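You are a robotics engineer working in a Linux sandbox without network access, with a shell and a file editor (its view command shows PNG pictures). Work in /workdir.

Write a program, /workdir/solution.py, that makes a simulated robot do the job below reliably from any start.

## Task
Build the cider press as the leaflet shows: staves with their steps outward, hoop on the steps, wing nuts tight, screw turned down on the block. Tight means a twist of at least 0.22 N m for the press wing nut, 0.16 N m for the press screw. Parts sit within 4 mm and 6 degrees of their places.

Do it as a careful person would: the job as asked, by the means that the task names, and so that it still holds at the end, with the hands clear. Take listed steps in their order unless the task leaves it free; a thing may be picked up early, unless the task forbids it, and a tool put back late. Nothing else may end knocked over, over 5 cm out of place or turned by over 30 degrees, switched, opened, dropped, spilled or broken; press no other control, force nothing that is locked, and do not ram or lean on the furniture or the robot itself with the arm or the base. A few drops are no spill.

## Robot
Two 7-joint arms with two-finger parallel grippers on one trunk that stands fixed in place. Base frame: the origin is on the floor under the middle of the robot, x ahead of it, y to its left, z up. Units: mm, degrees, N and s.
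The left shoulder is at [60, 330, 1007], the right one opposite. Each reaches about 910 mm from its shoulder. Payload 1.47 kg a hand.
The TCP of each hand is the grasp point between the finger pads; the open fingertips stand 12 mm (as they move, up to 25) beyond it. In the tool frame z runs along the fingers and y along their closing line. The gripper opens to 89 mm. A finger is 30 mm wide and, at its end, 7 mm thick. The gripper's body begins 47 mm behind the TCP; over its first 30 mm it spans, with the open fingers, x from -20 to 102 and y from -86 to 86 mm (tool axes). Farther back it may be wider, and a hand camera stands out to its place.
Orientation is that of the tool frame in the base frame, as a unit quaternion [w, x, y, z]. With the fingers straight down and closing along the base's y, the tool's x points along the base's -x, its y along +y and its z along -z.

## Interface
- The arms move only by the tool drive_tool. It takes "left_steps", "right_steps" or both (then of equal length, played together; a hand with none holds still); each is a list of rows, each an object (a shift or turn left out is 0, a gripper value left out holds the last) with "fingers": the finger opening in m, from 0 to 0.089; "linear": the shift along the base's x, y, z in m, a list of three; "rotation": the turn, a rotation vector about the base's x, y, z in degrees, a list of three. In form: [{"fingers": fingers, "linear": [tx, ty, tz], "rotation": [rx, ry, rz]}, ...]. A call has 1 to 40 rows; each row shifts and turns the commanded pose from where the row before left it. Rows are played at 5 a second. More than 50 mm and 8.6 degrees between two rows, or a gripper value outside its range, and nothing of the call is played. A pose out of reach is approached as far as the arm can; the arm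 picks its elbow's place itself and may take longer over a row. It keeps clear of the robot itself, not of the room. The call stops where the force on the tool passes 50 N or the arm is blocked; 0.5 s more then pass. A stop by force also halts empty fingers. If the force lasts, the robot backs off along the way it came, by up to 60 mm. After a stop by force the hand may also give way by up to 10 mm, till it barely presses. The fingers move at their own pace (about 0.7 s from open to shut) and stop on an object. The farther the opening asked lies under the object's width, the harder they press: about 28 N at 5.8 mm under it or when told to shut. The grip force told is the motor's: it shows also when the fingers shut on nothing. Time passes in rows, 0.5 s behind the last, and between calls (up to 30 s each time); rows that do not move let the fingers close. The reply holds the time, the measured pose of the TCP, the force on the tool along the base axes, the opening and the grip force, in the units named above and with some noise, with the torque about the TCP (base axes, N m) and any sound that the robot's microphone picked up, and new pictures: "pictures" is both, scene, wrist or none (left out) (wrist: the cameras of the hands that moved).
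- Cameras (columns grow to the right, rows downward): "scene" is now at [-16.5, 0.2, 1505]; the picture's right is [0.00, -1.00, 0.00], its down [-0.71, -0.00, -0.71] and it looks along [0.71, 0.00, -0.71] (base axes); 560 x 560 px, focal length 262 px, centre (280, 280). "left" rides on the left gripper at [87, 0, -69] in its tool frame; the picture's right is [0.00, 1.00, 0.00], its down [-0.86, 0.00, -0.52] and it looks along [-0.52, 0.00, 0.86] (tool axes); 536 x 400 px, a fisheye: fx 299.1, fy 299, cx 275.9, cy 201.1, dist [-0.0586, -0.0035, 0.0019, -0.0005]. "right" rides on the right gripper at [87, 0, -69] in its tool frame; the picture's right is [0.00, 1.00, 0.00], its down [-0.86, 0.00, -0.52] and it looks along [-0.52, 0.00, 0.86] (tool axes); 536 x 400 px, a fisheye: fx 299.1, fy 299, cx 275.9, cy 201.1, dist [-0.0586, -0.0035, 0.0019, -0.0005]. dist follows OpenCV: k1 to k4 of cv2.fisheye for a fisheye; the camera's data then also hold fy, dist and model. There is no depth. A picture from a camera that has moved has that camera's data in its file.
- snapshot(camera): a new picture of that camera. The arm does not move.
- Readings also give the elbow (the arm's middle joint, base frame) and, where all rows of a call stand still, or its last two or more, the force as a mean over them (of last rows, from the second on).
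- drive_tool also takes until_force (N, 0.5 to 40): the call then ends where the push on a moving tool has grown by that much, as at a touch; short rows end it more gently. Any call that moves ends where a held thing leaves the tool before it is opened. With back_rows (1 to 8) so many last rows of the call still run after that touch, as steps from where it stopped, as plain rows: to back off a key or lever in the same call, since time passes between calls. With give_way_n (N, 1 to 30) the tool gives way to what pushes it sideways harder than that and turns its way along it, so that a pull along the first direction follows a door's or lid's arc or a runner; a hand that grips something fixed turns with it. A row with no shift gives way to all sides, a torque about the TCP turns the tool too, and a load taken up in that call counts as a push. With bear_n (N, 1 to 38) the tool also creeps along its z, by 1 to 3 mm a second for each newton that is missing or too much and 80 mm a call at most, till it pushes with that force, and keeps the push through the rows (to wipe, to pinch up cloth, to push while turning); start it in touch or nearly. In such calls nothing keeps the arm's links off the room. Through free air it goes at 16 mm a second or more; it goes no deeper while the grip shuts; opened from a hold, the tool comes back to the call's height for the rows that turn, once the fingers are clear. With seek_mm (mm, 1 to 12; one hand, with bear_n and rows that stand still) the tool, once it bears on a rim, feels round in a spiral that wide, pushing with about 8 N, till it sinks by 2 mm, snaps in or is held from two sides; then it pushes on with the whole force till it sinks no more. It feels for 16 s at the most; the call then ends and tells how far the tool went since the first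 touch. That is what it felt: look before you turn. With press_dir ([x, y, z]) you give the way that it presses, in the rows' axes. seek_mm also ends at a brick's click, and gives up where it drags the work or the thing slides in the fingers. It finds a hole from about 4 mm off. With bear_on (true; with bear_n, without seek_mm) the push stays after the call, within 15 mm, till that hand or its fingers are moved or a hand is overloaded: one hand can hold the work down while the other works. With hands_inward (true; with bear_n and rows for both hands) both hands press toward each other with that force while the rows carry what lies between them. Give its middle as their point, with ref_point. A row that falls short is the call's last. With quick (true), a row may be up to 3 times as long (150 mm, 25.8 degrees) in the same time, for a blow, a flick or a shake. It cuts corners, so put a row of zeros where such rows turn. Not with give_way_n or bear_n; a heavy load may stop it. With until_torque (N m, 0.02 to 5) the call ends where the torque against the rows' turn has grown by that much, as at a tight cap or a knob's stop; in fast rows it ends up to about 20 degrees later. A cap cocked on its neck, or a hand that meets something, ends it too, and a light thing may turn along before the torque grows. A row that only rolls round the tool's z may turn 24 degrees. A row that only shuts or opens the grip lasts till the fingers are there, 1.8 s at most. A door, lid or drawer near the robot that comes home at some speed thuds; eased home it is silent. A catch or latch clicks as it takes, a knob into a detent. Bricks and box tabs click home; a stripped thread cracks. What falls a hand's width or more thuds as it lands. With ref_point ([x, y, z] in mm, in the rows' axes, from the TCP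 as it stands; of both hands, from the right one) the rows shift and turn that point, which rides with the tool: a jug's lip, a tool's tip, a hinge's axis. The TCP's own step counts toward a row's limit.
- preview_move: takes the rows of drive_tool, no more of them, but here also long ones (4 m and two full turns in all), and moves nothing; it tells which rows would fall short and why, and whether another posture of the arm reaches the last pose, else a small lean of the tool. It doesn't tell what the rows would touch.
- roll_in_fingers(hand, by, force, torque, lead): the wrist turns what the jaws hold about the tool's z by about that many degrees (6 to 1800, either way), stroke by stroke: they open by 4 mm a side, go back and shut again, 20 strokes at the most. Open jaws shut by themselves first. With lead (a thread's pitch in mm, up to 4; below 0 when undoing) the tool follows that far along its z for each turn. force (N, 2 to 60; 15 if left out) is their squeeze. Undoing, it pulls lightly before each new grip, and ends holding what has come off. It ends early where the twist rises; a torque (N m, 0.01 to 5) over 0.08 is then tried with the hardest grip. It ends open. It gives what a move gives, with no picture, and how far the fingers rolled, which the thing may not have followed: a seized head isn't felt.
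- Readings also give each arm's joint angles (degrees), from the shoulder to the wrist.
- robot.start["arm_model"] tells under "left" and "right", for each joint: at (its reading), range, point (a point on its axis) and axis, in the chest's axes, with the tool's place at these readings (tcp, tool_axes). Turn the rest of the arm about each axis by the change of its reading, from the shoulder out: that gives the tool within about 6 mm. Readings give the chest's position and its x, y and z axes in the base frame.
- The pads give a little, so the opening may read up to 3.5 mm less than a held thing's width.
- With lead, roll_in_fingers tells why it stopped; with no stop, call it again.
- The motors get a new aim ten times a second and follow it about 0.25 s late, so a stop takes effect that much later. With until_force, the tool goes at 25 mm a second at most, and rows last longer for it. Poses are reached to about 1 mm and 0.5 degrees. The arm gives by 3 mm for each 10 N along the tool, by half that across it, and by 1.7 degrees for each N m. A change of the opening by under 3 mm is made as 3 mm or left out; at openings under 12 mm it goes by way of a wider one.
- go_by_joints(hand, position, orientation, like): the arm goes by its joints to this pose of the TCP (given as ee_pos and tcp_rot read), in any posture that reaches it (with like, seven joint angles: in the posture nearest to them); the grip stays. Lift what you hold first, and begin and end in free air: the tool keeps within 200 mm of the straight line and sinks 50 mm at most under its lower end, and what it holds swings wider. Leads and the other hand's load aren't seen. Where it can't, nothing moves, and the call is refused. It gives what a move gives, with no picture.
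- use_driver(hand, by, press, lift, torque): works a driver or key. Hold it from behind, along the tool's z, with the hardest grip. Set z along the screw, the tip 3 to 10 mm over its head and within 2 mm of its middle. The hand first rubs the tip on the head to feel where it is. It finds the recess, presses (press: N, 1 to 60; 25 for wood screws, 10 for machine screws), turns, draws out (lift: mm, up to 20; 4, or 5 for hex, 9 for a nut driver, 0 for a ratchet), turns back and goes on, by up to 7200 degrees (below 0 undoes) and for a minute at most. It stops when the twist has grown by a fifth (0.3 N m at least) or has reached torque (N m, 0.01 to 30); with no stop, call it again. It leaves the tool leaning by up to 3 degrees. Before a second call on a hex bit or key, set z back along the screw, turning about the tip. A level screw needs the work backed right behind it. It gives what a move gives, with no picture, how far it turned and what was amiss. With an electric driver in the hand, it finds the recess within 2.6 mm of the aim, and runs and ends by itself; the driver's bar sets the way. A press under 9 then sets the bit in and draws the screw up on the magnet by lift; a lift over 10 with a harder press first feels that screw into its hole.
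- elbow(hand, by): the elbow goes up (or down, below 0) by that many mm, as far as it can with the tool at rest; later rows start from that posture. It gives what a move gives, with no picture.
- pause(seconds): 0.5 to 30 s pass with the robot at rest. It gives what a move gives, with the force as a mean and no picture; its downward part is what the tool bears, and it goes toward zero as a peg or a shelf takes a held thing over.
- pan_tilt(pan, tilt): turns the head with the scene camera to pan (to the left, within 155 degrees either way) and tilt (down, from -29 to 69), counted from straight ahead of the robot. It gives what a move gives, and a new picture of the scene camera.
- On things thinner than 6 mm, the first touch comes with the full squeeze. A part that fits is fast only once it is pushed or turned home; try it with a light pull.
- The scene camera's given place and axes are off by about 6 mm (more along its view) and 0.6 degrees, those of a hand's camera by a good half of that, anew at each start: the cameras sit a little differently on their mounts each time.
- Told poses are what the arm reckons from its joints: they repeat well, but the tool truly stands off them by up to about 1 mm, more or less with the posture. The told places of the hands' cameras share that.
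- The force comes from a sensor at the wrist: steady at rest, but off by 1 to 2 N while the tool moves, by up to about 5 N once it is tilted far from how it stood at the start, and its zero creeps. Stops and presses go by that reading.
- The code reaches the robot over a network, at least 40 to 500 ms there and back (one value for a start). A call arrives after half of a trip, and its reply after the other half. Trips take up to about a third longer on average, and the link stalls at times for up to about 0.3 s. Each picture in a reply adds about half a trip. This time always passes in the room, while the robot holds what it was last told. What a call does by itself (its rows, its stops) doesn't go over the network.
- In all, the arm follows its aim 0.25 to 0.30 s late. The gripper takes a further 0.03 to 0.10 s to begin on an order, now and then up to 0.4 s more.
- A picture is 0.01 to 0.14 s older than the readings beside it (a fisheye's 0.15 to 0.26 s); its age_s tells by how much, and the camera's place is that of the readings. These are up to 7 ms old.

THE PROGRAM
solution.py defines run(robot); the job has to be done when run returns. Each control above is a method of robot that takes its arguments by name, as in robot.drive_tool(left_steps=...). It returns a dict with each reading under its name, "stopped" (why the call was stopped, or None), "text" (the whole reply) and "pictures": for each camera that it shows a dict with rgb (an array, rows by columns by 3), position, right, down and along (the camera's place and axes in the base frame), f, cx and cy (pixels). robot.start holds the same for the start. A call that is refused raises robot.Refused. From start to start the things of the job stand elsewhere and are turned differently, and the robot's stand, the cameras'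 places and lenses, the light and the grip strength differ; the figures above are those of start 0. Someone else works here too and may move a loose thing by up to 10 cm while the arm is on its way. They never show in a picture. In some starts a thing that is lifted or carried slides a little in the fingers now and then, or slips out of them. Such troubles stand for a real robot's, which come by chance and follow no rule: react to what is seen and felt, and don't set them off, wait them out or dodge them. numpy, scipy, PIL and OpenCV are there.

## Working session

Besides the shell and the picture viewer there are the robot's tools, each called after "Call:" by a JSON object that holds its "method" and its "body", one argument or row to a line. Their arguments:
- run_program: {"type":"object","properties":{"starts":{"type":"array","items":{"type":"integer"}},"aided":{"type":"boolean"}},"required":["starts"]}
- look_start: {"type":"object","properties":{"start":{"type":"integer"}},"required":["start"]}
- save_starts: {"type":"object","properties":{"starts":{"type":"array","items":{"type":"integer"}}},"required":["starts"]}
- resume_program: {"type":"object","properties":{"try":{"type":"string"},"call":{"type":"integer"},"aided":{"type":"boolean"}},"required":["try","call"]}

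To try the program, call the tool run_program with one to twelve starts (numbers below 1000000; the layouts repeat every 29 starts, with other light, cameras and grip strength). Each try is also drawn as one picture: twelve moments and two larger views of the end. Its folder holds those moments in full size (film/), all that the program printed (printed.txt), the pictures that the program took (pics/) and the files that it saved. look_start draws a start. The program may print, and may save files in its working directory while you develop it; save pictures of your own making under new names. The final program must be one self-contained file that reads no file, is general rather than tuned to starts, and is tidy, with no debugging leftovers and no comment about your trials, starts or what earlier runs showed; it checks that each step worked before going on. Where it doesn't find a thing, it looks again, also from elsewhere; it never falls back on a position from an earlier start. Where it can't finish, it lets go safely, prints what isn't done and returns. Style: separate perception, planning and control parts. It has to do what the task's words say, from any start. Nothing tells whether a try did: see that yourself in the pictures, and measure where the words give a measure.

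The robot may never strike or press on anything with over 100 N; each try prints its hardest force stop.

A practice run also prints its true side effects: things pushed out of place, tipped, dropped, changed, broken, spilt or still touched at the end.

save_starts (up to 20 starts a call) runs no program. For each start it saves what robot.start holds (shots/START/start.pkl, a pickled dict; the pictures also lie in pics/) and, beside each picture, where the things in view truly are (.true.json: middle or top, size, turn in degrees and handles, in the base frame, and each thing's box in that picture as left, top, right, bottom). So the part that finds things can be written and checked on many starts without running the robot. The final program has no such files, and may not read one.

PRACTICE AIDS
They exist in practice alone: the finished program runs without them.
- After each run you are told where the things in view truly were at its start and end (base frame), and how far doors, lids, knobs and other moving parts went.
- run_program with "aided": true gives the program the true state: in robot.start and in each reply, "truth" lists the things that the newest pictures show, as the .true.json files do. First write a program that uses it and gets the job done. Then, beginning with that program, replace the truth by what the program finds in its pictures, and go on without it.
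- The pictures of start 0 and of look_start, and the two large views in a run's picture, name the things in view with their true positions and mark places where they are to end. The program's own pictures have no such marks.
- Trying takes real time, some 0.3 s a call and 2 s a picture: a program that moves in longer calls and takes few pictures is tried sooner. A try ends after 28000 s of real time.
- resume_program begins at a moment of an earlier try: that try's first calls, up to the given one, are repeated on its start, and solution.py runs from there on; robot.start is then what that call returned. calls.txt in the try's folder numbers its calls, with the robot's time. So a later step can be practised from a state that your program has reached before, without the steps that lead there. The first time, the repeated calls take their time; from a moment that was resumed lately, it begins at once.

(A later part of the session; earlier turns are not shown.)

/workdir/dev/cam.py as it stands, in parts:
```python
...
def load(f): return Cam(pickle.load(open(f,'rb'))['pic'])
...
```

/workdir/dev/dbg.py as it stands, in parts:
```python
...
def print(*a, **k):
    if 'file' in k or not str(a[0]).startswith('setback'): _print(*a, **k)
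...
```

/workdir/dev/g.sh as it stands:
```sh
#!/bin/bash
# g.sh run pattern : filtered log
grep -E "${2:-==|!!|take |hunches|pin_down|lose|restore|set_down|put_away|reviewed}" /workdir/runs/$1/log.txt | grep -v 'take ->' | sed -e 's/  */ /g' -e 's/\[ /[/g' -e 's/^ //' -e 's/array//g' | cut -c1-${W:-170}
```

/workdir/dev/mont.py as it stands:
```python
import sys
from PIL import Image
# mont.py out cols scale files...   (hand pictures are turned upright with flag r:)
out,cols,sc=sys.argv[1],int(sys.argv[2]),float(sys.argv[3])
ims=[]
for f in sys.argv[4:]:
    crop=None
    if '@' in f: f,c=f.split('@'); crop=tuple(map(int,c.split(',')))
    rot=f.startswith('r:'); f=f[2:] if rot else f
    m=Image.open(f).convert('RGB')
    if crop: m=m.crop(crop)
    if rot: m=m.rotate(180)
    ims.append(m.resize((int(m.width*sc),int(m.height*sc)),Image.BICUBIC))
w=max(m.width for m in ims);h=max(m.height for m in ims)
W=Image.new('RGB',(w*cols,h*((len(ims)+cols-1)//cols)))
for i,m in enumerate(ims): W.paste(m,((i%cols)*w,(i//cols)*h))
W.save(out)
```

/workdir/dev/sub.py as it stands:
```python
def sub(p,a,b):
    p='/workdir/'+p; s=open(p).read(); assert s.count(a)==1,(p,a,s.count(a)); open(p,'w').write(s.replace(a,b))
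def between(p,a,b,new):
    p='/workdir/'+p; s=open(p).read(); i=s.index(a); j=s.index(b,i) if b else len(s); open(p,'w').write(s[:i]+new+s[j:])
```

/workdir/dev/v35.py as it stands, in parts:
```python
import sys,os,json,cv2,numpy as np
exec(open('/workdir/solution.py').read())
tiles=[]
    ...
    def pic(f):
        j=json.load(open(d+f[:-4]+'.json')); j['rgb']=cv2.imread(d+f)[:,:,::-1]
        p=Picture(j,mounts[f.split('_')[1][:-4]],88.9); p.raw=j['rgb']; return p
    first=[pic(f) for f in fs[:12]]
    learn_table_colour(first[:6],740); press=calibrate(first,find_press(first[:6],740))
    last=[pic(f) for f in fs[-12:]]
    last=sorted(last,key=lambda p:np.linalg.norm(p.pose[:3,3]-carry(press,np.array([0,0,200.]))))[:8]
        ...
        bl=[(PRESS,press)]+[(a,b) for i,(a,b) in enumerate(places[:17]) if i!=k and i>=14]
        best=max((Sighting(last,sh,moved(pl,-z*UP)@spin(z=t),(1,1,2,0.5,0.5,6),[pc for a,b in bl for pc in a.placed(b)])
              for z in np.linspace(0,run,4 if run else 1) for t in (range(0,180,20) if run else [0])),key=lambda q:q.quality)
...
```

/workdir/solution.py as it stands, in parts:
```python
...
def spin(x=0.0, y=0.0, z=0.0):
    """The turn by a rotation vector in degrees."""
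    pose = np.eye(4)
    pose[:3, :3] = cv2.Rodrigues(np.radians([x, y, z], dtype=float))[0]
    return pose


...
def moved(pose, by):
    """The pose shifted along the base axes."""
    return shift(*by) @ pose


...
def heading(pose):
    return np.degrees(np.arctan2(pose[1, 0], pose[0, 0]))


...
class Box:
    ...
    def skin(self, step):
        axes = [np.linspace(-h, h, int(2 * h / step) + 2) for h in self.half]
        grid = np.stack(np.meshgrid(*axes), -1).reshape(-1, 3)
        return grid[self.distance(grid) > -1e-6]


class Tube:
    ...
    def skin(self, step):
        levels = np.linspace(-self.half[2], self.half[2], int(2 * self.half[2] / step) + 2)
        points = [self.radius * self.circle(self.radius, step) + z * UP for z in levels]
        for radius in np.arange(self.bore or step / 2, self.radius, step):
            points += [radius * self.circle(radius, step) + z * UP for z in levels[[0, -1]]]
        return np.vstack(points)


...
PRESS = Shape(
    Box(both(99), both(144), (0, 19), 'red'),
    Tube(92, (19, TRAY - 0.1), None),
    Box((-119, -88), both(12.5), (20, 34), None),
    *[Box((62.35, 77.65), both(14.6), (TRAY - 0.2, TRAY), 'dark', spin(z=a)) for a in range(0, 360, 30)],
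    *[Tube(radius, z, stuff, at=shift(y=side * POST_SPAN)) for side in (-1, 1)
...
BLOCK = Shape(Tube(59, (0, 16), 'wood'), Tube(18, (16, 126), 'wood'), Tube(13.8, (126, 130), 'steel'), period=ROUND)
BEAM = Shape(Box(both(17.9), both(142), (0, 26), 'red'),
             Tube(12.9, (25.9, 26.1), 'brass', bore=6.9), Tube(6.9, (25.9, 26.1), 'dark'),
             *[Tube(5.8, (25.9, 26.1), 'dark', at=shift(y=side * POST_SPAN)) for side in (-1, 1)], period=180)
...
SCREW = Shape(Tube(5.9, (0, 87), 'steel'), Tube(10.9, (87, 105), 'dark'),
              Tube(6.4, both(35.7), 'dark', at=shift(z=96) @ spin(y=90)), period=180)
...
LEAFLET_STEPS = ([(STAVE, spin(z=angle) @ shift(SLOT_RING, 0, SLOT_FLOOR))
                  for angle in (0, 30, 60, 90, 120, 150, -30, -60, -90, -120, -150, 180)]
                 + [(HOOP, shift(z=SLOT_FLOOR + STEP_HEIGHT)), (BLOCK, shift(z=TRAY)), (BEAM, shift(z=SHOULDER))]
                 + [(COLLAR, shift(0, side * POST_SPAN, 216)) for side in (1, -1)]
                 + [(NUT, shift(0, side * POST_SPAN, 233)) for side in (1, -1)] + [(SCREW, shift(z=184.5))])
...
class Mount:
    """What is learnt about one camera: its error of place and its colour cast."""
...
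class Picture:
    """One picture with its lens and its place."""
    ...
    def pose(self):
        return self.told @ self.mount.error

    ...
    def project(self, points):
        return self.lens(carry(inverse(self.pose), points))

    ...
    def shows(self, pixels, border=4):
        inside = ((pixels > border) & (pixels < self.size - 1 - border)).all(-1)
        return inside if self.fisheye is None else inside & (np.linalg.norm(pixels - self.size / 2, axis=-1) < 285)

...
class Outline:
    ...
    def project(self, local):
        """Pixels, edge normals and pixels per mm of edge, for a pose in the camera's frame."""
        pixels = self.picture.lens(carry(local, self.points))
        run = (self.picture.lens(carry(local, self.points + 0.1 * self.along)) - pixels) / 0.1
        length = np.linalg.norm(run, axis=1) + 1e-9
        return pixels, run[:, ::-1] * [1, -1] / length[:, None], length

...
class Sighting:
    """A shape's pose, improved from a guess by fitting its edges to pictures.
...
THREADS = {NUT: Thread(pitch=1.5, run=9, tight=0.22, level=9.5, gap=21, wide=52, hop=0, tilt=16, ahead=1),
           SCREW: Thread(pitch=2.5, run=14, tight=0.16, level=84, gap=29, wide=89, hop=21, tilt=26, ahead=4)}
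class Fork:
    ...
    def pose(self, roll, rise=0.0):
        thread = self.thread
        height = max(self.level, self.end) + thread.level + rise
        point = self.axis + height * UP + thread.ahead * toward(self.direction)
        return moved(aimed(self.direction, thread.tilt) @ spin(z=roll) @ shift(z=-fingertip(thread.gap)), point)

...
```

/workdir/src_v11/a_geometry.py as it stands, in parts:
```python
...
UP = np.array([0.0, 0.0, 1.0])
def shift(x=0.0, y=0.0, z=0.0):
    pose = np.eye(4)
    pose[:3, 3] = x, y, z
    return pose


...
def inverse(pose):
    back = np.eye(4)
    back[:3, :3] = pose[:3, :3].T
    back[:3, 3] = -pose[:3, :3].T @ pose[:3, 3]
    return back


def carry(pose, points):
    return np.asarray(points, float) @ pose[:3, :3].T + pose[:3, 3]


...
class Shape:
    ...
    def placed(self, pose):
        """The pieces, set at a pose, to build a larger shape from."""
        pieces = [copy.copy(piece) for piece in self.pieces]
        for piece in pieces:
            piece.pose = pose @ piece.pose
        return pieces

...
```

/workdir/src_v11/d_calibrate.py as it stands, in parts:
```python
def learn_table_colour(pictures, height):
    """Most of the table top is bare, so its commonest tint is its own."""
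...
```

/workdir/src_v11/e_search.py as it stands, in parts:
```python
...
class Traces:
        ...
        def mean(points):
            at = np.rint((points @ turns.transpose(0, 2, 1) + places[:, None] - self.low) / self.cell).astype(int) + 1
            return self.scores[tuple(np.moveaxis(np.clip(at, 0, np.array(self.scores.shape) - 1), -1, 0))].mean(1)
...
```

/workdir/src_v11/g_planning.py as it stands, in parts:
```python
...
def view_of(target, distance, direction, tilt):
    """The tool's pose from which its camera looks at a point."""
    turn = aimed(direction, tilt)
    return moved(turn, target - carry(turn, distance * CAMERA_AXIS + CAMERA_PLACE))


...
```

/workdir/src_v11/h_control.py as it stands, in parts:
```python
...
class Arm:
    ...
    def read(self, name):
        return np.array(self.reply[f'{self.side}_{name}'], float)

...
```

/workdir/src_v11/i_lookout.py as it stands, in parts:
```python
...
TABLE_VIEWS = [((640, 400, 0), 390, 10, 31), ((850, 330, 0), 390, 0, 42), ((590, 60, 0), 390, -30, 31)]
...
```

```bash
cd /workdir; python3 - <<'EOF'
exec(open('dev/sub.py').read())
sub('dev/v35.py',"""    learn_table_colour(""","""    for h,sg,ps in (('left',1,first[:3]),('right',-1,first[3:6])):
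        T=np.array([inverse(view_of(740*UP+np.multiply(pt,(1,sg,1)),di,sg*dr,ti))@p.told for (pt,di,dr,ti),p in zip(TABLE_VIEWS,ps)])
        mounts[h].told=shift(*T[:,:3,3].mean(0)); mounts[h].told[:3,:3]=Rotation.from_matrix(T[:,:3,:3]).mean().as_matrix()
    learn_table_colour(""")
sub('dev/v35.py',"[pc for a,b in bl for pc in a.placed(b)]","bl")
EOF
(timeout 560 python3 dev/v35.py 035 20 21 22 23 24 > /tmp/a.txt 2>&1 & timeout 560 python3 dev/v35.py 035 25 26 27 28 37 > /tmp/b.txt 2>&1; wait); cat /tmp/a.txt /tmp/b.txt
```

```text
20 collar off [ 0.5  0.4 -1.1] q0.34 | collar off [ 0.4 -0.3 -1. ] q0.35 | wing nut off [ 0.4  0.  -1.4] q0.21 | wing nut off [ 0.  -0.  -0.2] q0.31 | screw off [ 0.8 -1.1  2.9] q0.54
21 collar off [ 1.   0.6 -0.7] q0.30 | collar off [-0.8  0.9 -0.2] q0.30 | wing nut off [ 1.9  1.3 -2.3] q0.20 | wing nut off [-0.  -0.3 -0.9] q0.25 | screw off [-2.2  0.4  3. ] q0.48
22 collar off [ 0.  -0.  -0.2] q0.27 | collar off [ 0.9 -1.  -0.5] q0.30 | wing nut off [ 0.4 -0.5 -0.2] q0.20 | wing nut off [ 0.6 -0.8 -0.8] q0.30 | screw off [ 0.4 -0.8  3.6] q0.50
23 collar off [ 0.9 -0.  -0.7] q0.34 | collar off [ 0.6  0.4 -0.2] q0.38 | wing nut off [ 0.6  0.3 -1.1] q0.21 | wing nut off [ 0.  -0.  -0.2] q0.29 | screw off [-0.5 -1.   3.4] q0.53
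24 collar off [ 0.9 -0.4 -1.7] q0.37 | collar off [ 0.2 -0.3 -0.7] q0.41 | wing nut off [ 0.8  0.5 -1.6] q0.21 | wing nut off [ 0.3 -0.7 -0.6] q0.31 | screw off [0.7 1.2 2. ] q0.48
25 collar off [-1.7 -0.1 -1.5] q0.30 | collar off [-1.7  1.3 -0.7] q0.28 | wing nut off [-1.4  0.9 -2.3] q0.21 | wing nut off [-1.6  1.  -0.9] q0.18 | screw off [-1.6  0.4  1.6] q0.35
26 collar off [ 0.5 -0.1 -0.6] q0.42 | collar off [ 0.8 -0.4 -1.1] q0.37 | wing nut off [-0.1  0.4 -0.9] q0.21 | wing nut off [-0.1 -0.  -0.5] q0.31 | screw off [-0.1 -0.1  3. ] q0.53
27 collar off [ 1.4 -0.5 -1.1] q0.36 | collar off [-0.1  1.1  0.2] q0.42 | wing nut off [ 0.9  0.2 -1.2] q0.19 | wing nut off [-0.3  0.4  0.1] q0.28 | screw off [-1.1  1.   3.5] q0.45
28 collar off [ 0.8  0.4 -1.5] q0.39 | collar off [ 0.1 -0.2 -0.9] q0.42 | wing nut off [ 0.6  0.8 -1.7] q0.24 | wing nut off [-0.1 -0.1 -1. ] q0.34 | screw off [-0.9 -0.6  1.8] q0.58
37 collar off [ 1.5  0.2 -0.6] q0.31 | collar off [ 1.   0.2 -0.4] q0.32 | wing nut off [ 1.4  0.2 -1.5] q0.17 | wing nut off [ 0.1 -0.1 -0.3] q0.28 | screw off [1.6 0.5 3.7] q0.53
```

```bash
cd /workdir; python3 - <<'EOF'
exec(open('solution.py').read())
print('screw seat z',740+LEAFLET_STEPS[19][1][2,3],'run',THREADS[SCREW].run,'; block foot',740+LEAFLET_STEPS[13][1][2,3], 'block top', 740+LEAFLET_STEPS[13][1][2,3]+BLOCK.skin()[:,2].max())
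EOF
```

```text
screw seat z 924.5 run 14 ; block foot 780.0 block top 910.0
```

View /workdir/end_035_20.png

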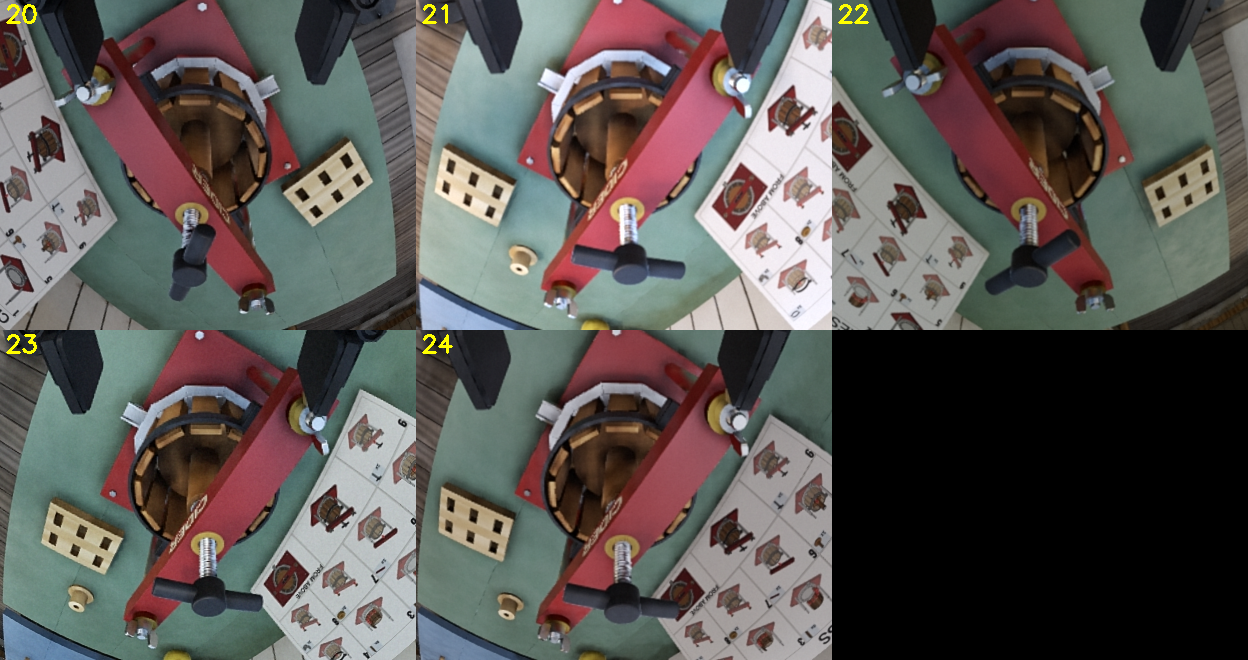

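View /workdir/end_035_25.png

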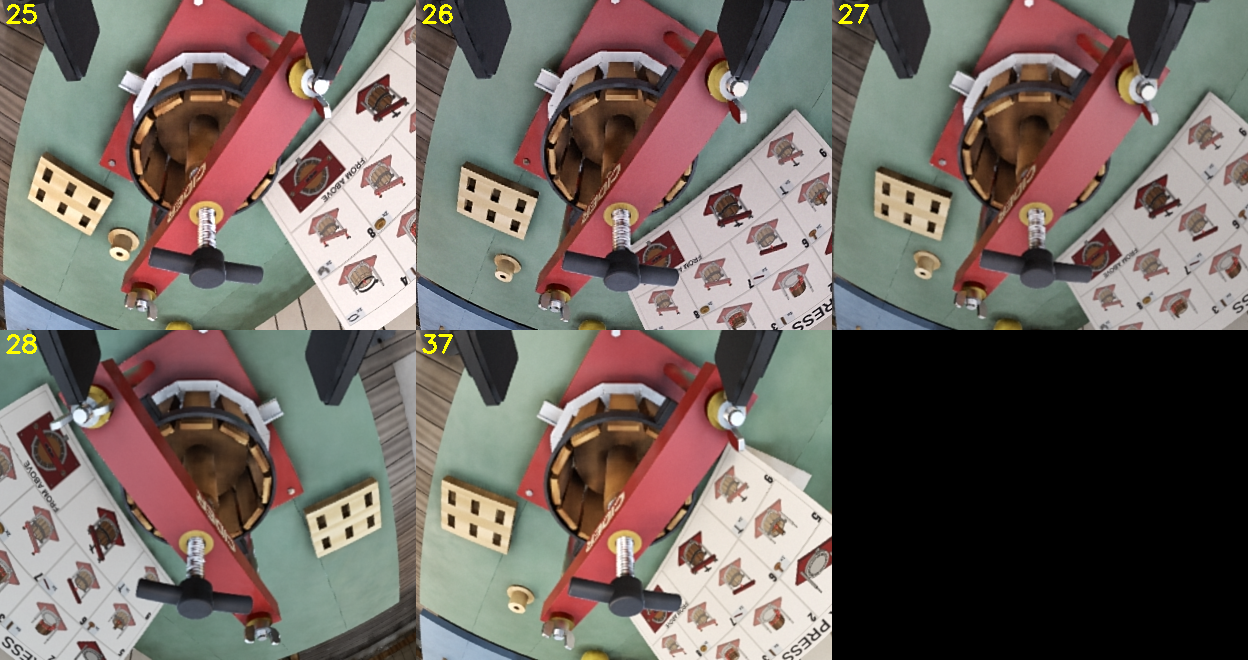

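```bash
cd /workdir; for r in 034_start41 034_start34 032_start71 032_start58 032_start30; do echo $r $(grep "sight level" runs/$r/log.txt | tail -2 | cut -c1-90); done; grep -n "^SCREW\|^BLOCK" -A4 src/b_shapes.py | head -24; grep -n "SCREW" src/b_shapes.py
cat > dev/v36.py <<'EOF'
import sys,os,json,cv2,numpy as np
exec(open('/workdir/solution.py').read())
tiles=[]
for s in (20,23,27,37):
    d=f'/workdir/runs/035_start{s}/pics/'
    fs=sorted([f for f in os.listdir(d) if f.endswith('png') and not f.startswith('000') and 'scene' not in f],key=lambda f:int(f.split('_')[0]))[-12:]
    ps=[]
    for f in fs:
        j=json.load(open(d+f[:-4]+'.json')); j['rgb']=cv2.imread(d+f)[:,:,::-1]
        p=Picture(j,Mount(),88.9); p.raw=j['rgb']; ps.append(p)
    tip=np.array([745,10,912.])
    def score(p):
        v=p.pose[:3,3]-tip; return v[2]/np.linalg.norm(v)+0.3*abs(v[1])/np.linalg.norm(v)+(0 if p.shows(p.project(tip[None]),30)[0] else 9)
    for p in sorted(ps,key=score)[:2]:
        c=p.project(tip); print(s,np.round(p.pose[:3,3]))
        im=cv2.getRectSubPix(np.ascontiguousarray(p.raw[:,:,::-1]),(100,100),tuple(map(float,c)))[::-1,::-1]
        im=(255*(im/255.)**0.6).astype(np.uint8)
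        tiles.append(cv2.putText(cv2.resize(im,(310,310),interpolation=cv2.INTER_CUBIC),str(s),(5,22),0,0.8,(0,255,255),2))
cv2.imwrite('/workdir/tip35.png',np.vstack([np.hstack(tiles[i:i+4]) for i in (0,4)]))
EOF
python3 dev/v36.py
```

```text
034_start41 496 945 sight level 924.2 > 924.2 (end 910.8) heading 31 613 1161 sight level 909.1 > 910.8 (end 910.8) heading 31
034_start34 706 1398 sight level 924.3 > 924.3 (end 910.3) heading 16 821 1632 sight level 909.1 > 910.4 (end 910.3) heading 16
032_start71 902 1850 sight level 925.0 > 925.0 (end 911.1) heading 16 1008 2065 sight level 909.8 > 911.1 (end 911.1) heading 15
032_start58 871 1736 sight level 923.7 > 923.7 (end 911.2) heading 59 985 1960 sight level 908.6 > 911.2 (end 911.2) heading 58
032_start30 890 1734 sight level 924.0 > 924.0 (end 911.0) heading 13 994 1940 sight level 908.8 > 911.0 (end 911.0) heading 15
28:BLOCK = Shape(Tube(59, (0, 16), 'wood'), Tube(18, (16, 126), 'wood'), Tube(13.8, (126, 130), 'steel'), period=ROUND)
29-BEAM = Shape(Box(both(17.9), both(142), (0, 26), 'red'),
30-             Tube(12.9, (25.9, 26.1), 'brass', bore=6.9), Tube(6.9, (25.9, 26.1), 'dark'),
31-             *[Tube(5.8, (25.9, 26.1), 'dark', at=shift(y=side * POST_SPAN)) for side in (-1, 1)], period=180)
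32-COLLAR = Shape(Tube(13, (0, 8), 'brass', bore=5.6), period=ROUND)
--
36:SCREW = Shape(Tube(5.9, (0, 87), 'steel'), Tube(10.9, (87, 105), 'dark'),
37-              Tube(6.4, both(35.7), 'dark', at=shift(z=96) @ spin(y=90)), period=180)
38-STAND = Shape(Tube(30, (0, 5.3), 'wood'), Tube(18, (5.3, 42), 'wood'), period=ROUND)
39-LEAFLET = Shape(Box((0, 2), both(210), (0, 301), 'print', spin(y=28.8)), Box((0, 191), both(210), (0, 2), 'print'))
40-
36:SCREW = Shape(Tube(5.9, (0, 87), 'steel'), Tube(10.9, (87, 105), 'dark'),
42:IN_STAND = [(SCREW, shift(z=9))]
52:                 + [(NUT, shift(0, side * POST_SPAN, 233)) for side in (1, -1)] + [(SCREW, shift(z=184.5))])
20 [ 583.   64. 1082.]
20 [ 584.  -44. 1082.]
23 [ 582.   63. 1082.]
23 [ 583.  -44. 1082.]
27 [ 581.   63. 1082.]
27 [ 583.  -43. 1083.]
37 [ 582.  -44. 1082.]
37 [ 582.   66. 1082.]
```

View /workdir/tip35.png

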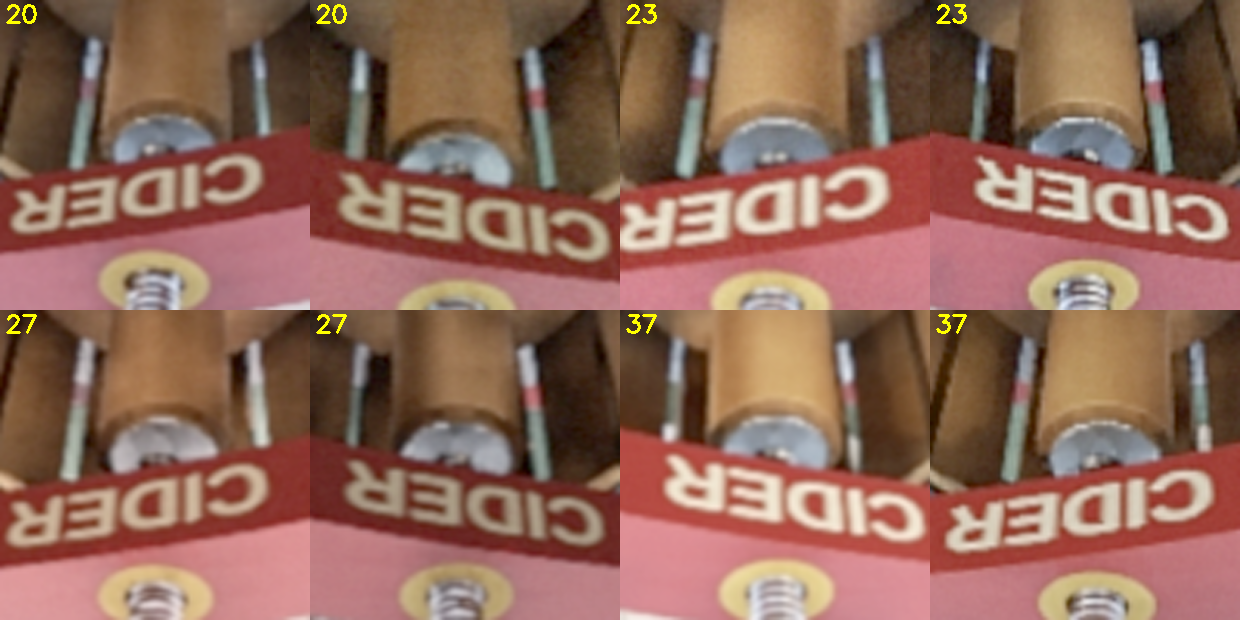

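```bash
cd /workdir; python3 - <<'EOF'
s=open('dev/v35.py').read()
a=s.index("    last=[pic(f)")
s=s[:a]+'''    pl=press@LEAFLET_STEPS[19][1]; out=[]
    n=[int(f.split('_')[0]) for f in fs]
    k=max(i for i in range(len(n)-1) if n[i+1]-n[i]>60)
    for f in fs[k:k+2]:
        p=pic(f)
        b=max((Sighting([p],SCREW,moved(pl,-z*UP)@spin(z=t),(0.5,0.5,1.5,0.1,0.1,6),[(PRESS,press),(BEAM,press@LEAFLET_STEPS[14][1])]) for z in (0,5,10,14,18) for t in range(0,180,20)),key=lambda q:q.quality)
        out.append((b.pose[2,3],heading(b.pose)%180,b.quality))
    print(s,fs[k:k+2],'tip z %.1f -> %.1f (travel %.1f), bar %.0f -> %.0f deg, q %.2f %.2f'%(out[0][0],out[1][0],out[0][0]-out[1][0],out[0][1],out[1][1],out[0][2],out[1][2]),flush=True)
'''
open('dev/v37.py','w').write(s)
EOF
(timeout 560 python3 dev/v37.py 035 20 21 22 23 24 > /tmp/a.txt 2>&1 & timeout 560 python3 dev/v37.py 035 25 26 27 28 37 > /tmp/b.txt 2>&1; wait); cat /tmp/a.txt /tmp/b.txt; for s in 20 21 22 23 24 25 26 27 28 37; do cmp solution.py runs/035_start$s/solution.py || echo diff $s; done; pgrep -af "dev/watch"
```

```text
20 ['968_right.png', '1084_right.png'] tip z 923.8 -> 913.8 (travel 10.0), bar 42 -> 44 deg, q 0.72 0.74
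21 ['1022_right.png', '1135_right.png'] tip z 923.6 -> 913.5 (travel 10.1), bar 13 -> 14 deg, q 0.80 0.75
22 ['1100_right.png', '1219_right.png'] tip z 924.8 -> 914.2 (travel 10.6), bar 15 -> 15 deg, q 0.64 0.65
23 ['1146_right.png', '1261_right.png'] tip z 923.9 -> 913.0 (travel 10.9), bar 14 -> 14 deg, q 0.74 0.76
24 ['960_right.png', '1069_right.png'] tip z 923.0 -> 913.6 (travel 9.5), bar 15 -> 15 deg, q 0.70 0.67
25 ['1148_right.png', '1259_right.png'] tip z 923.6 -> 913.8 (travel 9.9), bar 12 -> 13 deg, q 0.76 0.73
26 ['958_right.png', '1078_right.png'] tip z 923.6 -> 913.9 (travel 9.6), bar 15 -> 15 deg, q 0.71 0.78
27 ['1219_right.png', '1338_right.png'] tip z 922.9 -> 912.4 (travel 10.5), bar 15 -> 15 deg, q 0.78 0.77
28 ['924_right.png', '1043_right.png'] tip z 922.9 -> 913.6 (travel 9.3), bar 135 -> 135 deg, q 0.69 0.64
37 ['1038_right.png', '1151_right.png'] tip z 923.5 -> 912.5 (travel 11.0), bar 14 -> 14 deg, q 0.78 0.79
```

```bash
cd /workdir; (timeout 560 python3 dev/v37.py 034 41 34 > /tmp/a.txt 2>&1 & timeout 560 python3 dev/v37.py 032 71 58 30 > /tmp/b.txt 2>&1; wait); cat /tmp/a.txt /tmp/b.txt; grep -n "class Sighting" -A75 src/e_search.py
```

```text
41 ['546_right.png', '667_right.png'] tip z 923.5 -> 913.4 (travel 10.2), bar 31 -> 31 deg, q 0.76 0.78
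34 ['762_right.png', '880_right.png'] tip z 923.3 -> 913.8 (travel 9.6), bar 16 -> 16 deg, q 0.75 0.74
71 ['964_right.png', '1072_right.png'] tip z 923.5 -> 912.9 (travel 10.6), bar 16 -> 15 deg, q 0.79 0.69
58 ['931_right.png', '1047_right.png'] tip z 923.7 -> 913.1 (travel 10.6), bar 59 -> 59 deg, q 0.68 0.78
30 ['951_right.png', '1058_right.png'] tip z 923.6 -> 913.7 (travel 9.9), bar 13 -> 14 deg, q 0.80 0.73
35:class Sighting:
36-    """A shape's pose, improved from a guess by fitting its edges to pictures.
37-
38-    The spread tells how far off the guess may be: three shifts and three turns in the frame `axes`,
39-    or else along the base axes through the shape's middle.
40-    """
41-
42-    def __init__(self, pictures, shape, guess, spread, blockers, axes=None):
43-        def improved(pose, search=False):
44-            start = inverse(axes) @ pose
45-            outlines = [Outline(picture, shape, pose, [*picture.hand(), *blockers]) for picture in pictures]
46-            fit = Fit(outlines, lambda x: [back @ small_move(x) @ start for back in backs], spread)
47-            fit.search(round(reach)).settle() if search else fit.settle((2, 2))
48-            return axes @ small_move(fit.x) @ start, fit
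49-
50-        axes = shift(*carry(guess, shape.middle)) if axes is None else axes
51-        spread, backs = np.array(spread, float), [inverse(picture.pose) @ axes for picture in pictures]
52-        near = min(np.linalg.norm(back[:3, 3]) for back in backs)
53-        reach = np.clip(2.5 * 300 / near * (spread[:3].max() + np.radians(spread[3:].max()) * shape.size), 4, 40)
54-        rough, _ = improved(guess, search=True)
55-        starts = [rough, best_turn(pictures, shape, rough, blockers)] if shape is HOOP else [rough]
56-        self.pose, fit = max(map(improved, starts), key=lambda pair: pair[1].support)
57-        self.support, self.count = fit.support, fit.count
58-        self.agreement = agreement(pictures, shape, self.pose, blockers)
59-        self.quality = self.support * self.agreement * min(1, self.count / 20)
60-        self.sharp = self.quality > SURE / 2 and self.support > SHINY.get(shape, SHARP)
61-
62-
63-def probes(shape, rest, cell):
64-    """Points that tell a resting shape from what is round it: rows of x, y, z and weight for each stuff."""
65-    half = np.ceil((shape.size + np.linalg.norm(carry(rest, shape.middle)[:2])) / cell) + 6
66-    side = np.arange(-half, half + 1) * cell
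67-    spots = np.stack(np.meshgrid(side, side, [0.0]), -1).reshape(-1, 3)
68-    sky = 1e5 * UP
69-    depth, stuff = shape.hit(carry(inverse(rest), sky), (spots - sky) / sky[2] @ rest[:3, :3])
70-    inside = np.isfinite(depth)
71-    storey = max(10, 4 * cell)
72-    spots[inside, 2] = storey * np.round((sky[2] - depth[inside]) / storey)
73-    away, nearest = distance_transform_edt(~inside.reshape(len(side), -1), return_indices=True)
74-    spots[:, 2] = spots[:, 2].reshape(away.shape)[tuple(nearest)].ravel()
75-    band = (away.ravel() > 1) & (away.ravel() < 4.5)
76-    names = [name for name in sorted(set(stuff[inside]) - {None})]
77-    share = {name: np.mean(stuff[inside] == name) for name in names}
78-    found = {name: np.column_stack([spots, (stuff == name) / inside.sum()])[inside & (stuff == name)] for name in names}
79-    main = max(share, key=share.get)
80-    found[main] = np.vstack([found[main], np.column_stack([spots, band / -band.sum()])[band]])
81-    return found
82-
83-
84-def overhead(pictures, masks, grid, stuff):
85-    """How much each of the points in a grid looks like a stuff; near and steep views count most."""
86-    total, weights = 0.0, 1e-3
87-    for picture, mask in zip(pictures, masks):
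88-        pixels, line = picture.project(grid), picture.pose[:3, 3] - grid
89-        weight = sample(mask, pixels) * picture.shows(pixels) * (300 * line[..., 2] / (line ** 2).sum(-1)) ** 4
90-        total, weights = total + weight * sample(picture.colours()[stuff], pixels), weights + weight
91-    return np.float32(total / weights)
92-
93-
94-def proposals(pictures, shape, rest, area, blockers, count):
95-    """The likeliest poses for a shape that lies as in `rest`, but anywhere in the area and turned any way."""
96-    cell = np.clip(shape.size / 25, 1.5, 5)
97-    marks = probes(shape, shift(z=-rest[2, 3]) @ rest, cell)
98-    half = int(max(np.linalg.norm(rows[:, :2], axis=1).max() for rows in marks.values()) / cell) + 2
99-    xs, ys = (np.arange(low - half * cell, high + half * cell, cell) for low, high in area)
100-    grid = np.stack(np.meshgrid(xs, ys, [rest[2, 3]], indexing='ij'), -1)[:, :, 0]
101-    masks = [picture.free(blockers) for picture in pictures]
102-    layers = [(overhead(pictures, masks, grid + z * UP, stuff), rows[rows[:, 2] == z])
103-              for stuff, rows in marks.items() for z in np.unique(rows[:, 2])
104-              if np.abs(rows[rows[:, 2] == z, 3]).sum() > 0.03]
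105-    turns = np.arange(0, shape.period, 7.5)
106-    scores = np.zeros((len(turns), len(xs) - 2 * half, len(ys) - 2 * half), np.float32)
107-    for score, turn in zip(scores, turns):
108-        for image, rows in layers:
109-            kernel = np.zeros((2 * half + 1, 2 * half + 1), np.float32)
110-            at = np.rint(carry(spin(z=turn), rows[:, :3]) / cell).astype(int) + half
```

```bash
cd /workdir; python3 - <<'EOF'
s=open('dev/v35.py').read()
a=s.index("    last=[pic(f)")
s=s[:a]+'''    pl=press@LEAFLET_STEPS[19][1]; bl=[(PRESS,press),(BEAM,press@LEAFLET_STEPS[14][1])]
    n=[int(f.split('_')[0]) for f in fs]
    k=max(i for i in range(len(n)-1) if n[i+1]-n[i]>60)
    p0,p1=pic(fs[k]),pic(fs[k+1])
    t=heading(max((Sighting([p1],SCREW,moved(pl,-11*UP)@spin(z=t),(0.5,0.5,1.5,0.1,0.1,6),bl) for t in range(0,180,20)),key=lambda q:q.quality).pose)
    wide=[p for p in map(pic,fs[-12:]) if p.shows(p.project(carry(pl,np.array([[0,0,85.]]))),30)[0]]
    for name,ps,zs in (('before',[p0],np.arange(918,930,1.5)),('after',[p1],np.arange(906,918,1.5)),(f'wide{len(wide)}',wide,np.arange(906,918,1.5))):
        r=[Sighting(ps,SCREW,shift(*pl[:2,3],z)@spin(z=t),(1,1,0.02,0.1,0.1,2),bl) for z in zs]
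        print(s,name,' '.join(f'{z:.1f}:{q.support:.2f}' for z,q in zip(zs,r)),flush=True)
    # beam and block heights by the same wide views, as a yardstick
    b=Sighting(wide,BEAM,press@LEAFLET_STEPS[14][1],(1,1,2,0.2,0.2,1),[(PRESS,press)]); print(s,'beam underside %.1f (true 930)'%b.pose[2,3])
'''
open('dev/v38.py','w').write(s)
EOF
(timeout 560 python3 dev/v38.py 035 20 23 > /tmp/a.txt 2>&1 & timeout 560 python3 dev/v38.py 035 27 37 > /tmp/b.txt 2>&1; wait); cat /tmp/a.txt /tmp/b.txt; dev/g.sh 034_start41 "SCREW|screw|enter|lower" | tail -12
```

```text
20 before 918.0:0.55 919.5:0.64 921.0:0.70 922.5:0.78 924.0:0.79 925.5:0.77 927.0:0.73 928.5:0.68
20 after 906.0:0.49 907.5:0.64 909.0:0.73 910.5:0.75 912.0:0.76 913.5:0.83 915.0:0.83 916.5:0.73
20 wide4 906.0:0.24 907.5:0.25 909.0:0.26 910.5:0.33 912.0:0.41 913.5:0.64 915.0:0.60 916.5:0.35
20 beam underside 930.3 (true 930)
23 before 918.0:0.62 919.5:0.68 921.0:0.73 922.5:0.80 924.0:0.81 925.5:0.77 927.0:0.67 928.5:0.69
23 after 906.0:0.52 907.5:0.60 909.0:0.69 910.5:0.73 912.0:0.81 913.5:0.82 915.0:0.75 916.5:0.68
23 wide4 906.0:0.24 907.5:0.25 909.0:0.31 910.5:0.40 912.0:0.53 913.5:0.61 915.0:0.61 916.5:0.39
23 beam underside 930.3 (true 930)
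27 before 918.0:0.69 919.5:0.75 921.0:0.81 922.5:0.85 924.0:0.83 925.5:0.75 927.0:0.65 928.5:0.63
27 after 906.0:0.64 907.5:0.68 909.0:0.74 910.5:0.77 912.0:0.85 913.5:0.79 915.0:0.78 916.5:0.69
27 wide4 906.0:0.24 907.5:0.25 909.0:0.28 910.5:0.29 912.0:0.37 913.5:0.49 915.0:0.56 916.5:0.43
27 beam underside 930.3 (true 930)
37 before 918.0:0.64 919.5:0.72 921.0:0.74 922.5:0.84 924.0:0.87 925.5:0.74 927.0:0.75 928.5:0.62
37 after 906.0:0.60 907.5:0.69 909.0:0.74 910.5:0.77 912.0:0.85 913.5:0.82 915.0:0.76 916.5:0.68
37 wide4 906.0:0.20 907.5:0.27 909.0:0.27 910.5:0.36 912.0:0.45 913.5:0.54 915.0:0.54 916.5:0.41
37 beam underside 930.2 (true 930)
484 927 see SCREW 1 d [5.3 0.6 -7. -0.3 0.6 -0.3] s0.78 a0.93 n147
484 927 see SCREW 1 d [9.7 0.4 -13.8 -0.2 0.5 -0.2] s0.81 a0.93 n147
484 927 see SCREW 1 d [4.7 -2.8 1.1 0.7 1.7 0.6] s0.34 a0.93 n125
484 927 see SCREW 1 d [3.3 3.7 -0.4 -0.8 0.2 -0.9] s0.37 a0.94 n122
484 927 see SCREW 1 d [1.1 1.3 -0.4 -0.6 0.6 -0.5] s0.80 a0.93 n148
484 927 see SCREW 1 d [6.4 1.6 -8.8 -0.8 0.5 -0.6] s0.78 a0.93 n146
488 934 enter -> True h21.0
489 936 lower -> h-0.3
492 941 see SCREW 1 d [-0.3 -0.3 -0.6 -0. -0.2 0.9] s0.83 a0.87 n120
492 941 == step 19 SCREW real 623
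613 1161 screw_home -> True
654 1220 see SCREW 12 d [0.5 0.9 1.9 0. -0. -0.3] s0.56 a0.85 n849 at [745. 10.4 965.1] lean0
```

```bash
cd /workdir; python3 - <<'EOF'
import os
for s in (20,23):
    d=f'runs/035_start{s}/pics/'
    fs=sorted([f for f in os.listdir(d) if f.endswith('png')],key=lambda f:int(f.split('_')[0]))
    print(fs[-20:-12])
    if s==20: os.system('python3 dev/mont.py scr35.png 3 0.78 '+' '.join(d+f for f in fs[-19:-13]))
EOF
grep -l "lose.*screw\|screw slipped" runs/*/log.txt runs/*/printed.txt 2>/dev/null | head
```

```text
['944_right.png', '949_right.png', '951_right.png', '954_right.png', '956_right.png', '964_right.png', '968_right.png', '1084_right.png']
['1121_right.png', '1126_right.png', '1128_right.png', '1131_right.png', '1133_right.png', '1142_right.png', '1146_right.png', '1261_right.png']
runs/024_start7/log.txt
runs/024_start9/log.txt
runs/024_start7/printed.txt
runs/024_start9/printed.txt
```

View /workdir/scr35.png

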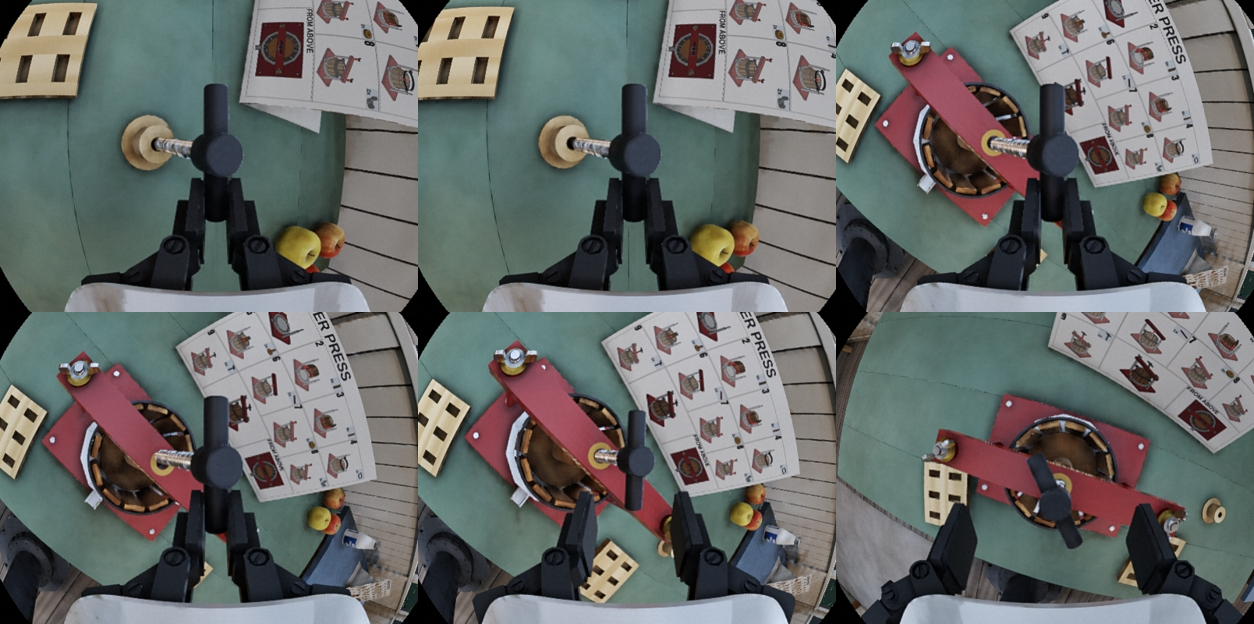

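```bash
cd /workdir; for r in 024_start7 024_start9; do echo == $r; grep -nE "SCREW|screw" runs/$r/log.txt | grep -E "pin_down|restore|lose|slipped|hunch|lean(8|9)" | cut -c1-190 | head -10; ls runs/$r | tr '\n' ' '; ls runs/$r/pics | wc -l; done; cat dev/rc.py | head -20
```

```text
== 024_start7
498: 556  1280 lose SCREW [ 737.2 -313.7  915.9]
524: 594  1343  hunches SCREW [array([ 797., -346.,  747.]), array([ 820., -310.,  779.]), array([ 840., -381.,  744.]), array([ 849., -322.,  736.])] 28s
525: 612  1392  pin_down SCREW None 24s
526: 627  1429  pin_down SCREW (array([ 795.1, -341.7,  750.4]), 'lean88 s0.41 q0.29') 21s
527: 627  1429 restore SCREW [ 795.1 -341.7  750.4] lean88
531: 628  1429 take screw right [ 795.1 -341.7  750.4] lean88 to [ 692.6 -479.   746.2] e0 h-1>-1 tilt16>18 w12 drop0 st597/557 real 1339
557: 648  1484 !! lower Dropped('the screw slipped out of the fingers')
558: 648  1484 !! set_down Dropped('the screw slipped out of the fingers')
559: 648  1484 !! TROUBLE Dropped('the screw slipped out of the fingers')
560: 648  1484 lose SCREW [ 745.  -480.5  756.9]
calls.txt film film.png log.txt pics printed.txt r0146_hunches_COLLAR_1.pkl r0164_pin_down_COLLAR_2.pkl r0164_pin_down_COLLAR_2_0.jpg r0164_pin_down_COLLAR_2_1.jpg r0164_pin_down_COLLAR_2_2.jpg r0164_pin_down_COLLAR_2_3.jpg r0164_pin_down_COLLAR_2_4.jpg r0221_hunches_COLLAR_3.pkl r0239_pin_down_COLLAR_4.pkl r0239_pin_down_COLLAR_4_0.jpg r0239_pin_down_COLLAR_4_1.jpg r0239_pin_down_COLLAR_4_2.jpg r0239_pin_down_COLLAR_4_3.jpg r0239_pin_down_COLLAR_4_4.jpg r0377_hunches_NUT_5.pkl r0395_pin_down_NUT_6.pkl r0395_pin_down_NUT_6_0.jpg r0395_pin_down_NUT_6_1.jpg r0395_pin_down_NUT_6_2.jpg r0395_pin_down_NUT_6_3.jpg r0395_pin_down_NUT_6_4.jpg r0472_hunches_NUT_7.pkl r0490_pin_down_NUT_8.pkl r0490_pin_down_NUT_8_0.jpg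 r0490_pin_down_NUT_8_1.jpg r0490_pin_down_NUT_8_2.jpg r0490_pin_down_NUT_8_3.jpg r0490_pin_down_NUT_8_4.jpg r0594_hunches_SCREW_9.pkl r0612_pin_down_SCREW_10.pkl r0627_pin_down_SCREW_11.pkl r0627_pin_down_SCREW_11_0.jpg r0627_pin_down_SCREW_11_1.jpg r0627_pin_down_SCREW_11_2.jpg r0627_pin_down_SCREW_11_3.jpg r0627_pin_down_SCREW_11_4.jpg r0683_hunches_SCREW_12.pkl r0701_pin_down_SCREW_13.pkl r0716_pin_down_SCREW_14.pkl r0716_pin_down_SCREW_14_0.jpg r0716_pin_down_SCREW_14_1.jpg r0716_pin_down_SCREW_14_2.jpg r0716_pin_down_SCREW_14_3.jpg r0812_hunches_SCREW_15.pkl r0830_pin_down_SCREW_16.pkl r0845_pin_down_SCREW_17.pkl r0860_pin_down_SCREW_18.pkl r0860_pin_down_SCREW_18_0.jpg r0860_pin_down_SCREW_18_1.jpg r0860_pin_down_SCREW_18_2.jpg r0860_pin_down_SCREW_18_3.jpg r0917_hunches_SCREW_19.pkl r0935_pin_down_SCREW_20.pkl r0950_pin_down_SCREW_21.pkl r0950_pin_down_SCREW_21_0.jpg r0950_pin_down_SCREW_21_1.jpg r0950_pin_down_SCREW_21_2.jpg r0950_pin_down_SCREW_21_3.jpg r0950_pin_down_SCREW_21_4.jpg r0987_hunches_SCREW_22.pkl r1005_pin_down_SCREW_23.pkl r1005_pin_down_SCREW_23_0.jpg r1005_pin_down_SCREW_23_1.jpg r1005_pin_down_SCREW_23_2.jpg r1005_pin_down_SCREW_23_3.jpg r1005_pin_down_SCREW_23_4.jpg solution.py state0032.pkl state0058.pkl state0093.pkl state0107.pkl state0164.pkl state0183.pkl state0239.pkl state0264.pkl state0293.pkl state0324.pkl state0341.pkl state0395.pkl state0419.pkl state0436.pkl state0490.pkl state0516.pkl state0542.pkl state0556.pkl state0627.pkl state0648.pkl state0716.pkl state0732.pkl state0766.pkl state0774.pkl state0860.pkl state0882.pkl state0950.pkl state0955.pkl state1005.pkl 506
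== 024_start9
363: 465   917 !! take Dropped('the screw slipped out of the fingers')
364: 465   917 !! TROUBLE Dropped('the screw slipped out of the fingers')
365: 465   917 lose SCREW [ 733.5 -401.7  838.2]
391: 500   966  hunches SCREW [array([ 733., -401.,  808.]), array([ 736., -378.,  857.]), array([498., 269., 847.]), array([496., 288., 800.])] 18s
392: 518  1014  pin_down SCREW (array([ 732.9, -403.6,  801.3]), 'lean0 s0.62 q0.51') 13s
393: 518  1014 restore SCREW [ 732.9 -403.6  801.3] lean0
414: 532  1047 lose SCREW [ 753.2 -293.8  909.3]
440: 573  1104  hunches SCREW [array([ 712., -317.,  756.]), array([ 704., -281.,  795.]), array([ 752., -287.,  753.]), array([ 673., -265.,  759.])] 12s
441: 591  1154  pin_down SCREW (array([ 712.6, -318.2,  759.1]), 'lean76 s0.44 q0.33') 16s
442: 591  1154 restore SCREW [ 712.6 -318.2  759.1] lean76
calls.txt film film.png log.txt pics printed.txt r0116_hunches_COLLAR_1.pkl r0134_pin_down_COLLAR_2.pkl r0134_pin_down_COLLAR_2_0.jpg r0134_pin_down_COLLAR_2_1.jpg r0134_pin_down_COLLAR_2_2.jpg r0134_pin_down_COLLAR_2_3.jpg r0134_pin_down_COLLAR_2_4.jpg r0181_hunches_COLLAR_3.pkl r0199_pin_down_COLLAR_4.pkl r0199_pin_down_COLLAR_4_0.jpg r0199_pin_down_COLLAR_4_1.jpg r0199_pin_down_COLLAR_4_2.jpg r0199_pin_down_COLLAR_4_3.jpg r0199_pin_down_COLLAR_4_4.jpg r0315_hunches_NUT_5.pkl r0333_pin_down_NUT_6.pkl r0333_pin_down_NUT_6_0.jpg r0333_pin_down_NUT_6_1.jpg r0333_pin_down_NUT_6_2.jpg r0333_pin_down_NUT_6_3.jpg r0333_pin_down_NUT_6_4.jpg r0414_hunches_NUT_7.pkl r0432_pin_down_NUT_8.pkl r0432_pin_down_NUT_8_0.jpg r0432_pin_down_NUT_8_1.jpg r0432_pin_down_NUT_8_2.jpg r0432_pin_down_NUT_8_3.jpg r0432_pin_down_NUT_8_4.jpg r0500_hunches_SCREW_9.pkl r0518_pin_down_SCREW_10.pkl r0518_pin_down_SCREW_10_0.jpg r0518_pin_down_SCREW_10_1.jpg r0518_pin_down_SCREW_10_2.jpg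 r0518_pin_down_SCREW_10_3.jpg r0518_pin_down_SCREW_10_4.jpg r0573_hunches_SCREW_11.pkl r0591_pin_down_SCREW_12.pkl r0591_pin_down_SCREW_12_0.jpg r0591_pin_down_SCREW_12_1.jpg r0591_pin_down_SCREW_12_2.jpg r0591_pin_down_SCREW_12_3.jpg r0591_pin_down_SCREW_12_4.jpg r0672_pin_down_SCREW_13.pkl r0672_pin_down_SCREW_13_0.jpg r0672_pin_down_SCREW_13_1.jpg r0672_pin_down_SCREW_13_2.jpg r0672_pin_down_SCREW_13_3.jpg r0672_pin_down_SCREW_13_4.jpg r0720_pin_down_SCREW_14.pkl r0720_pin_down_SCREW_14_0.jpg r0720_pin_down_SCREW_14_1.jpg r0720_pin_down_SCREW_14_2.jpg r0720_pin_down_SCREW_14_3.jpg r0720_pin_down_SCREW_14_4.jpg r0771_pin_down_SCREW_15.pkl r0771_pin_down_SCREW_15_0.jpg r0771_pin_down_SCREW_15_1.jpg r0771_pin_down_SCREW_15_2.jpg r0771_pin_down_SCREW_15_3.jpg r0771_pin_down_SCREW_15_4.jpg r0823_pin_down_SCREW_16.pkl r0823_pin_down_SCREW_16_0.jpg r0823_pin_down_SCREW_16_1.jpg r0823_pin_down_SCREW_16_2.jpg r0823_pin_down_SCREW_16_3.jpg r0823_pin_down_SCREW_16_4.jpg solution.py state0032.pkl state0065.pkl state0081.pkl state0134.pkl state0143.pkl state0199.pkl state0226.pkl state0256.pkl state0273.pkl state0333.pkl state0358.pkl state0375.pkl state0432.pkl state0456.pkl state0465.pkl state0518.pkl state0532.pkl state0591.pkl state0616.pkl state0672.pkl state0720.pkl state0771.pkl state0823.pkl 442
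# offline recovery cases
exec(open('/workdir/dev/pv.py').read())
import zlib
N={v:k for k,v in list(globals().items()) if isinstance(v,Shape)}
def unpack(d):
    G = globals(); b = Bench(d['things'][0][1], [])
    for n, p, f, h in d['things'][1:]: t = Thing(G[n], p); t.fitted = f; b.things.append(t)
    for t, (n, p, f, h) in zip(b.things, d['things']): t.holder = h and b.things[h]
    for g in d['lost']:
        ts = [Thing(G[n], p) for n, p in g]; b.lost.append(ts)
        for t in ts[1:]: t.holder = ts[0]
    b.palettes = {k and G[k]: np.float64(v) / 100 for k, v in d['palettes'].items()}
    return b
def ld(f): return pickle.loads(zlib.decompress(open(f,'rb').read()))
def case(f):
    d=ld(f); pics=[]
    for p in d['pics']:
        m=Mount(); vars(m).update(p['mount']); q=Picture(p['data'],m,p['opening']); q.raw=np.asarray(p['data']['rgb']); pics.append(q)
    tr={}
    for ts in d['truth'] or []:
```

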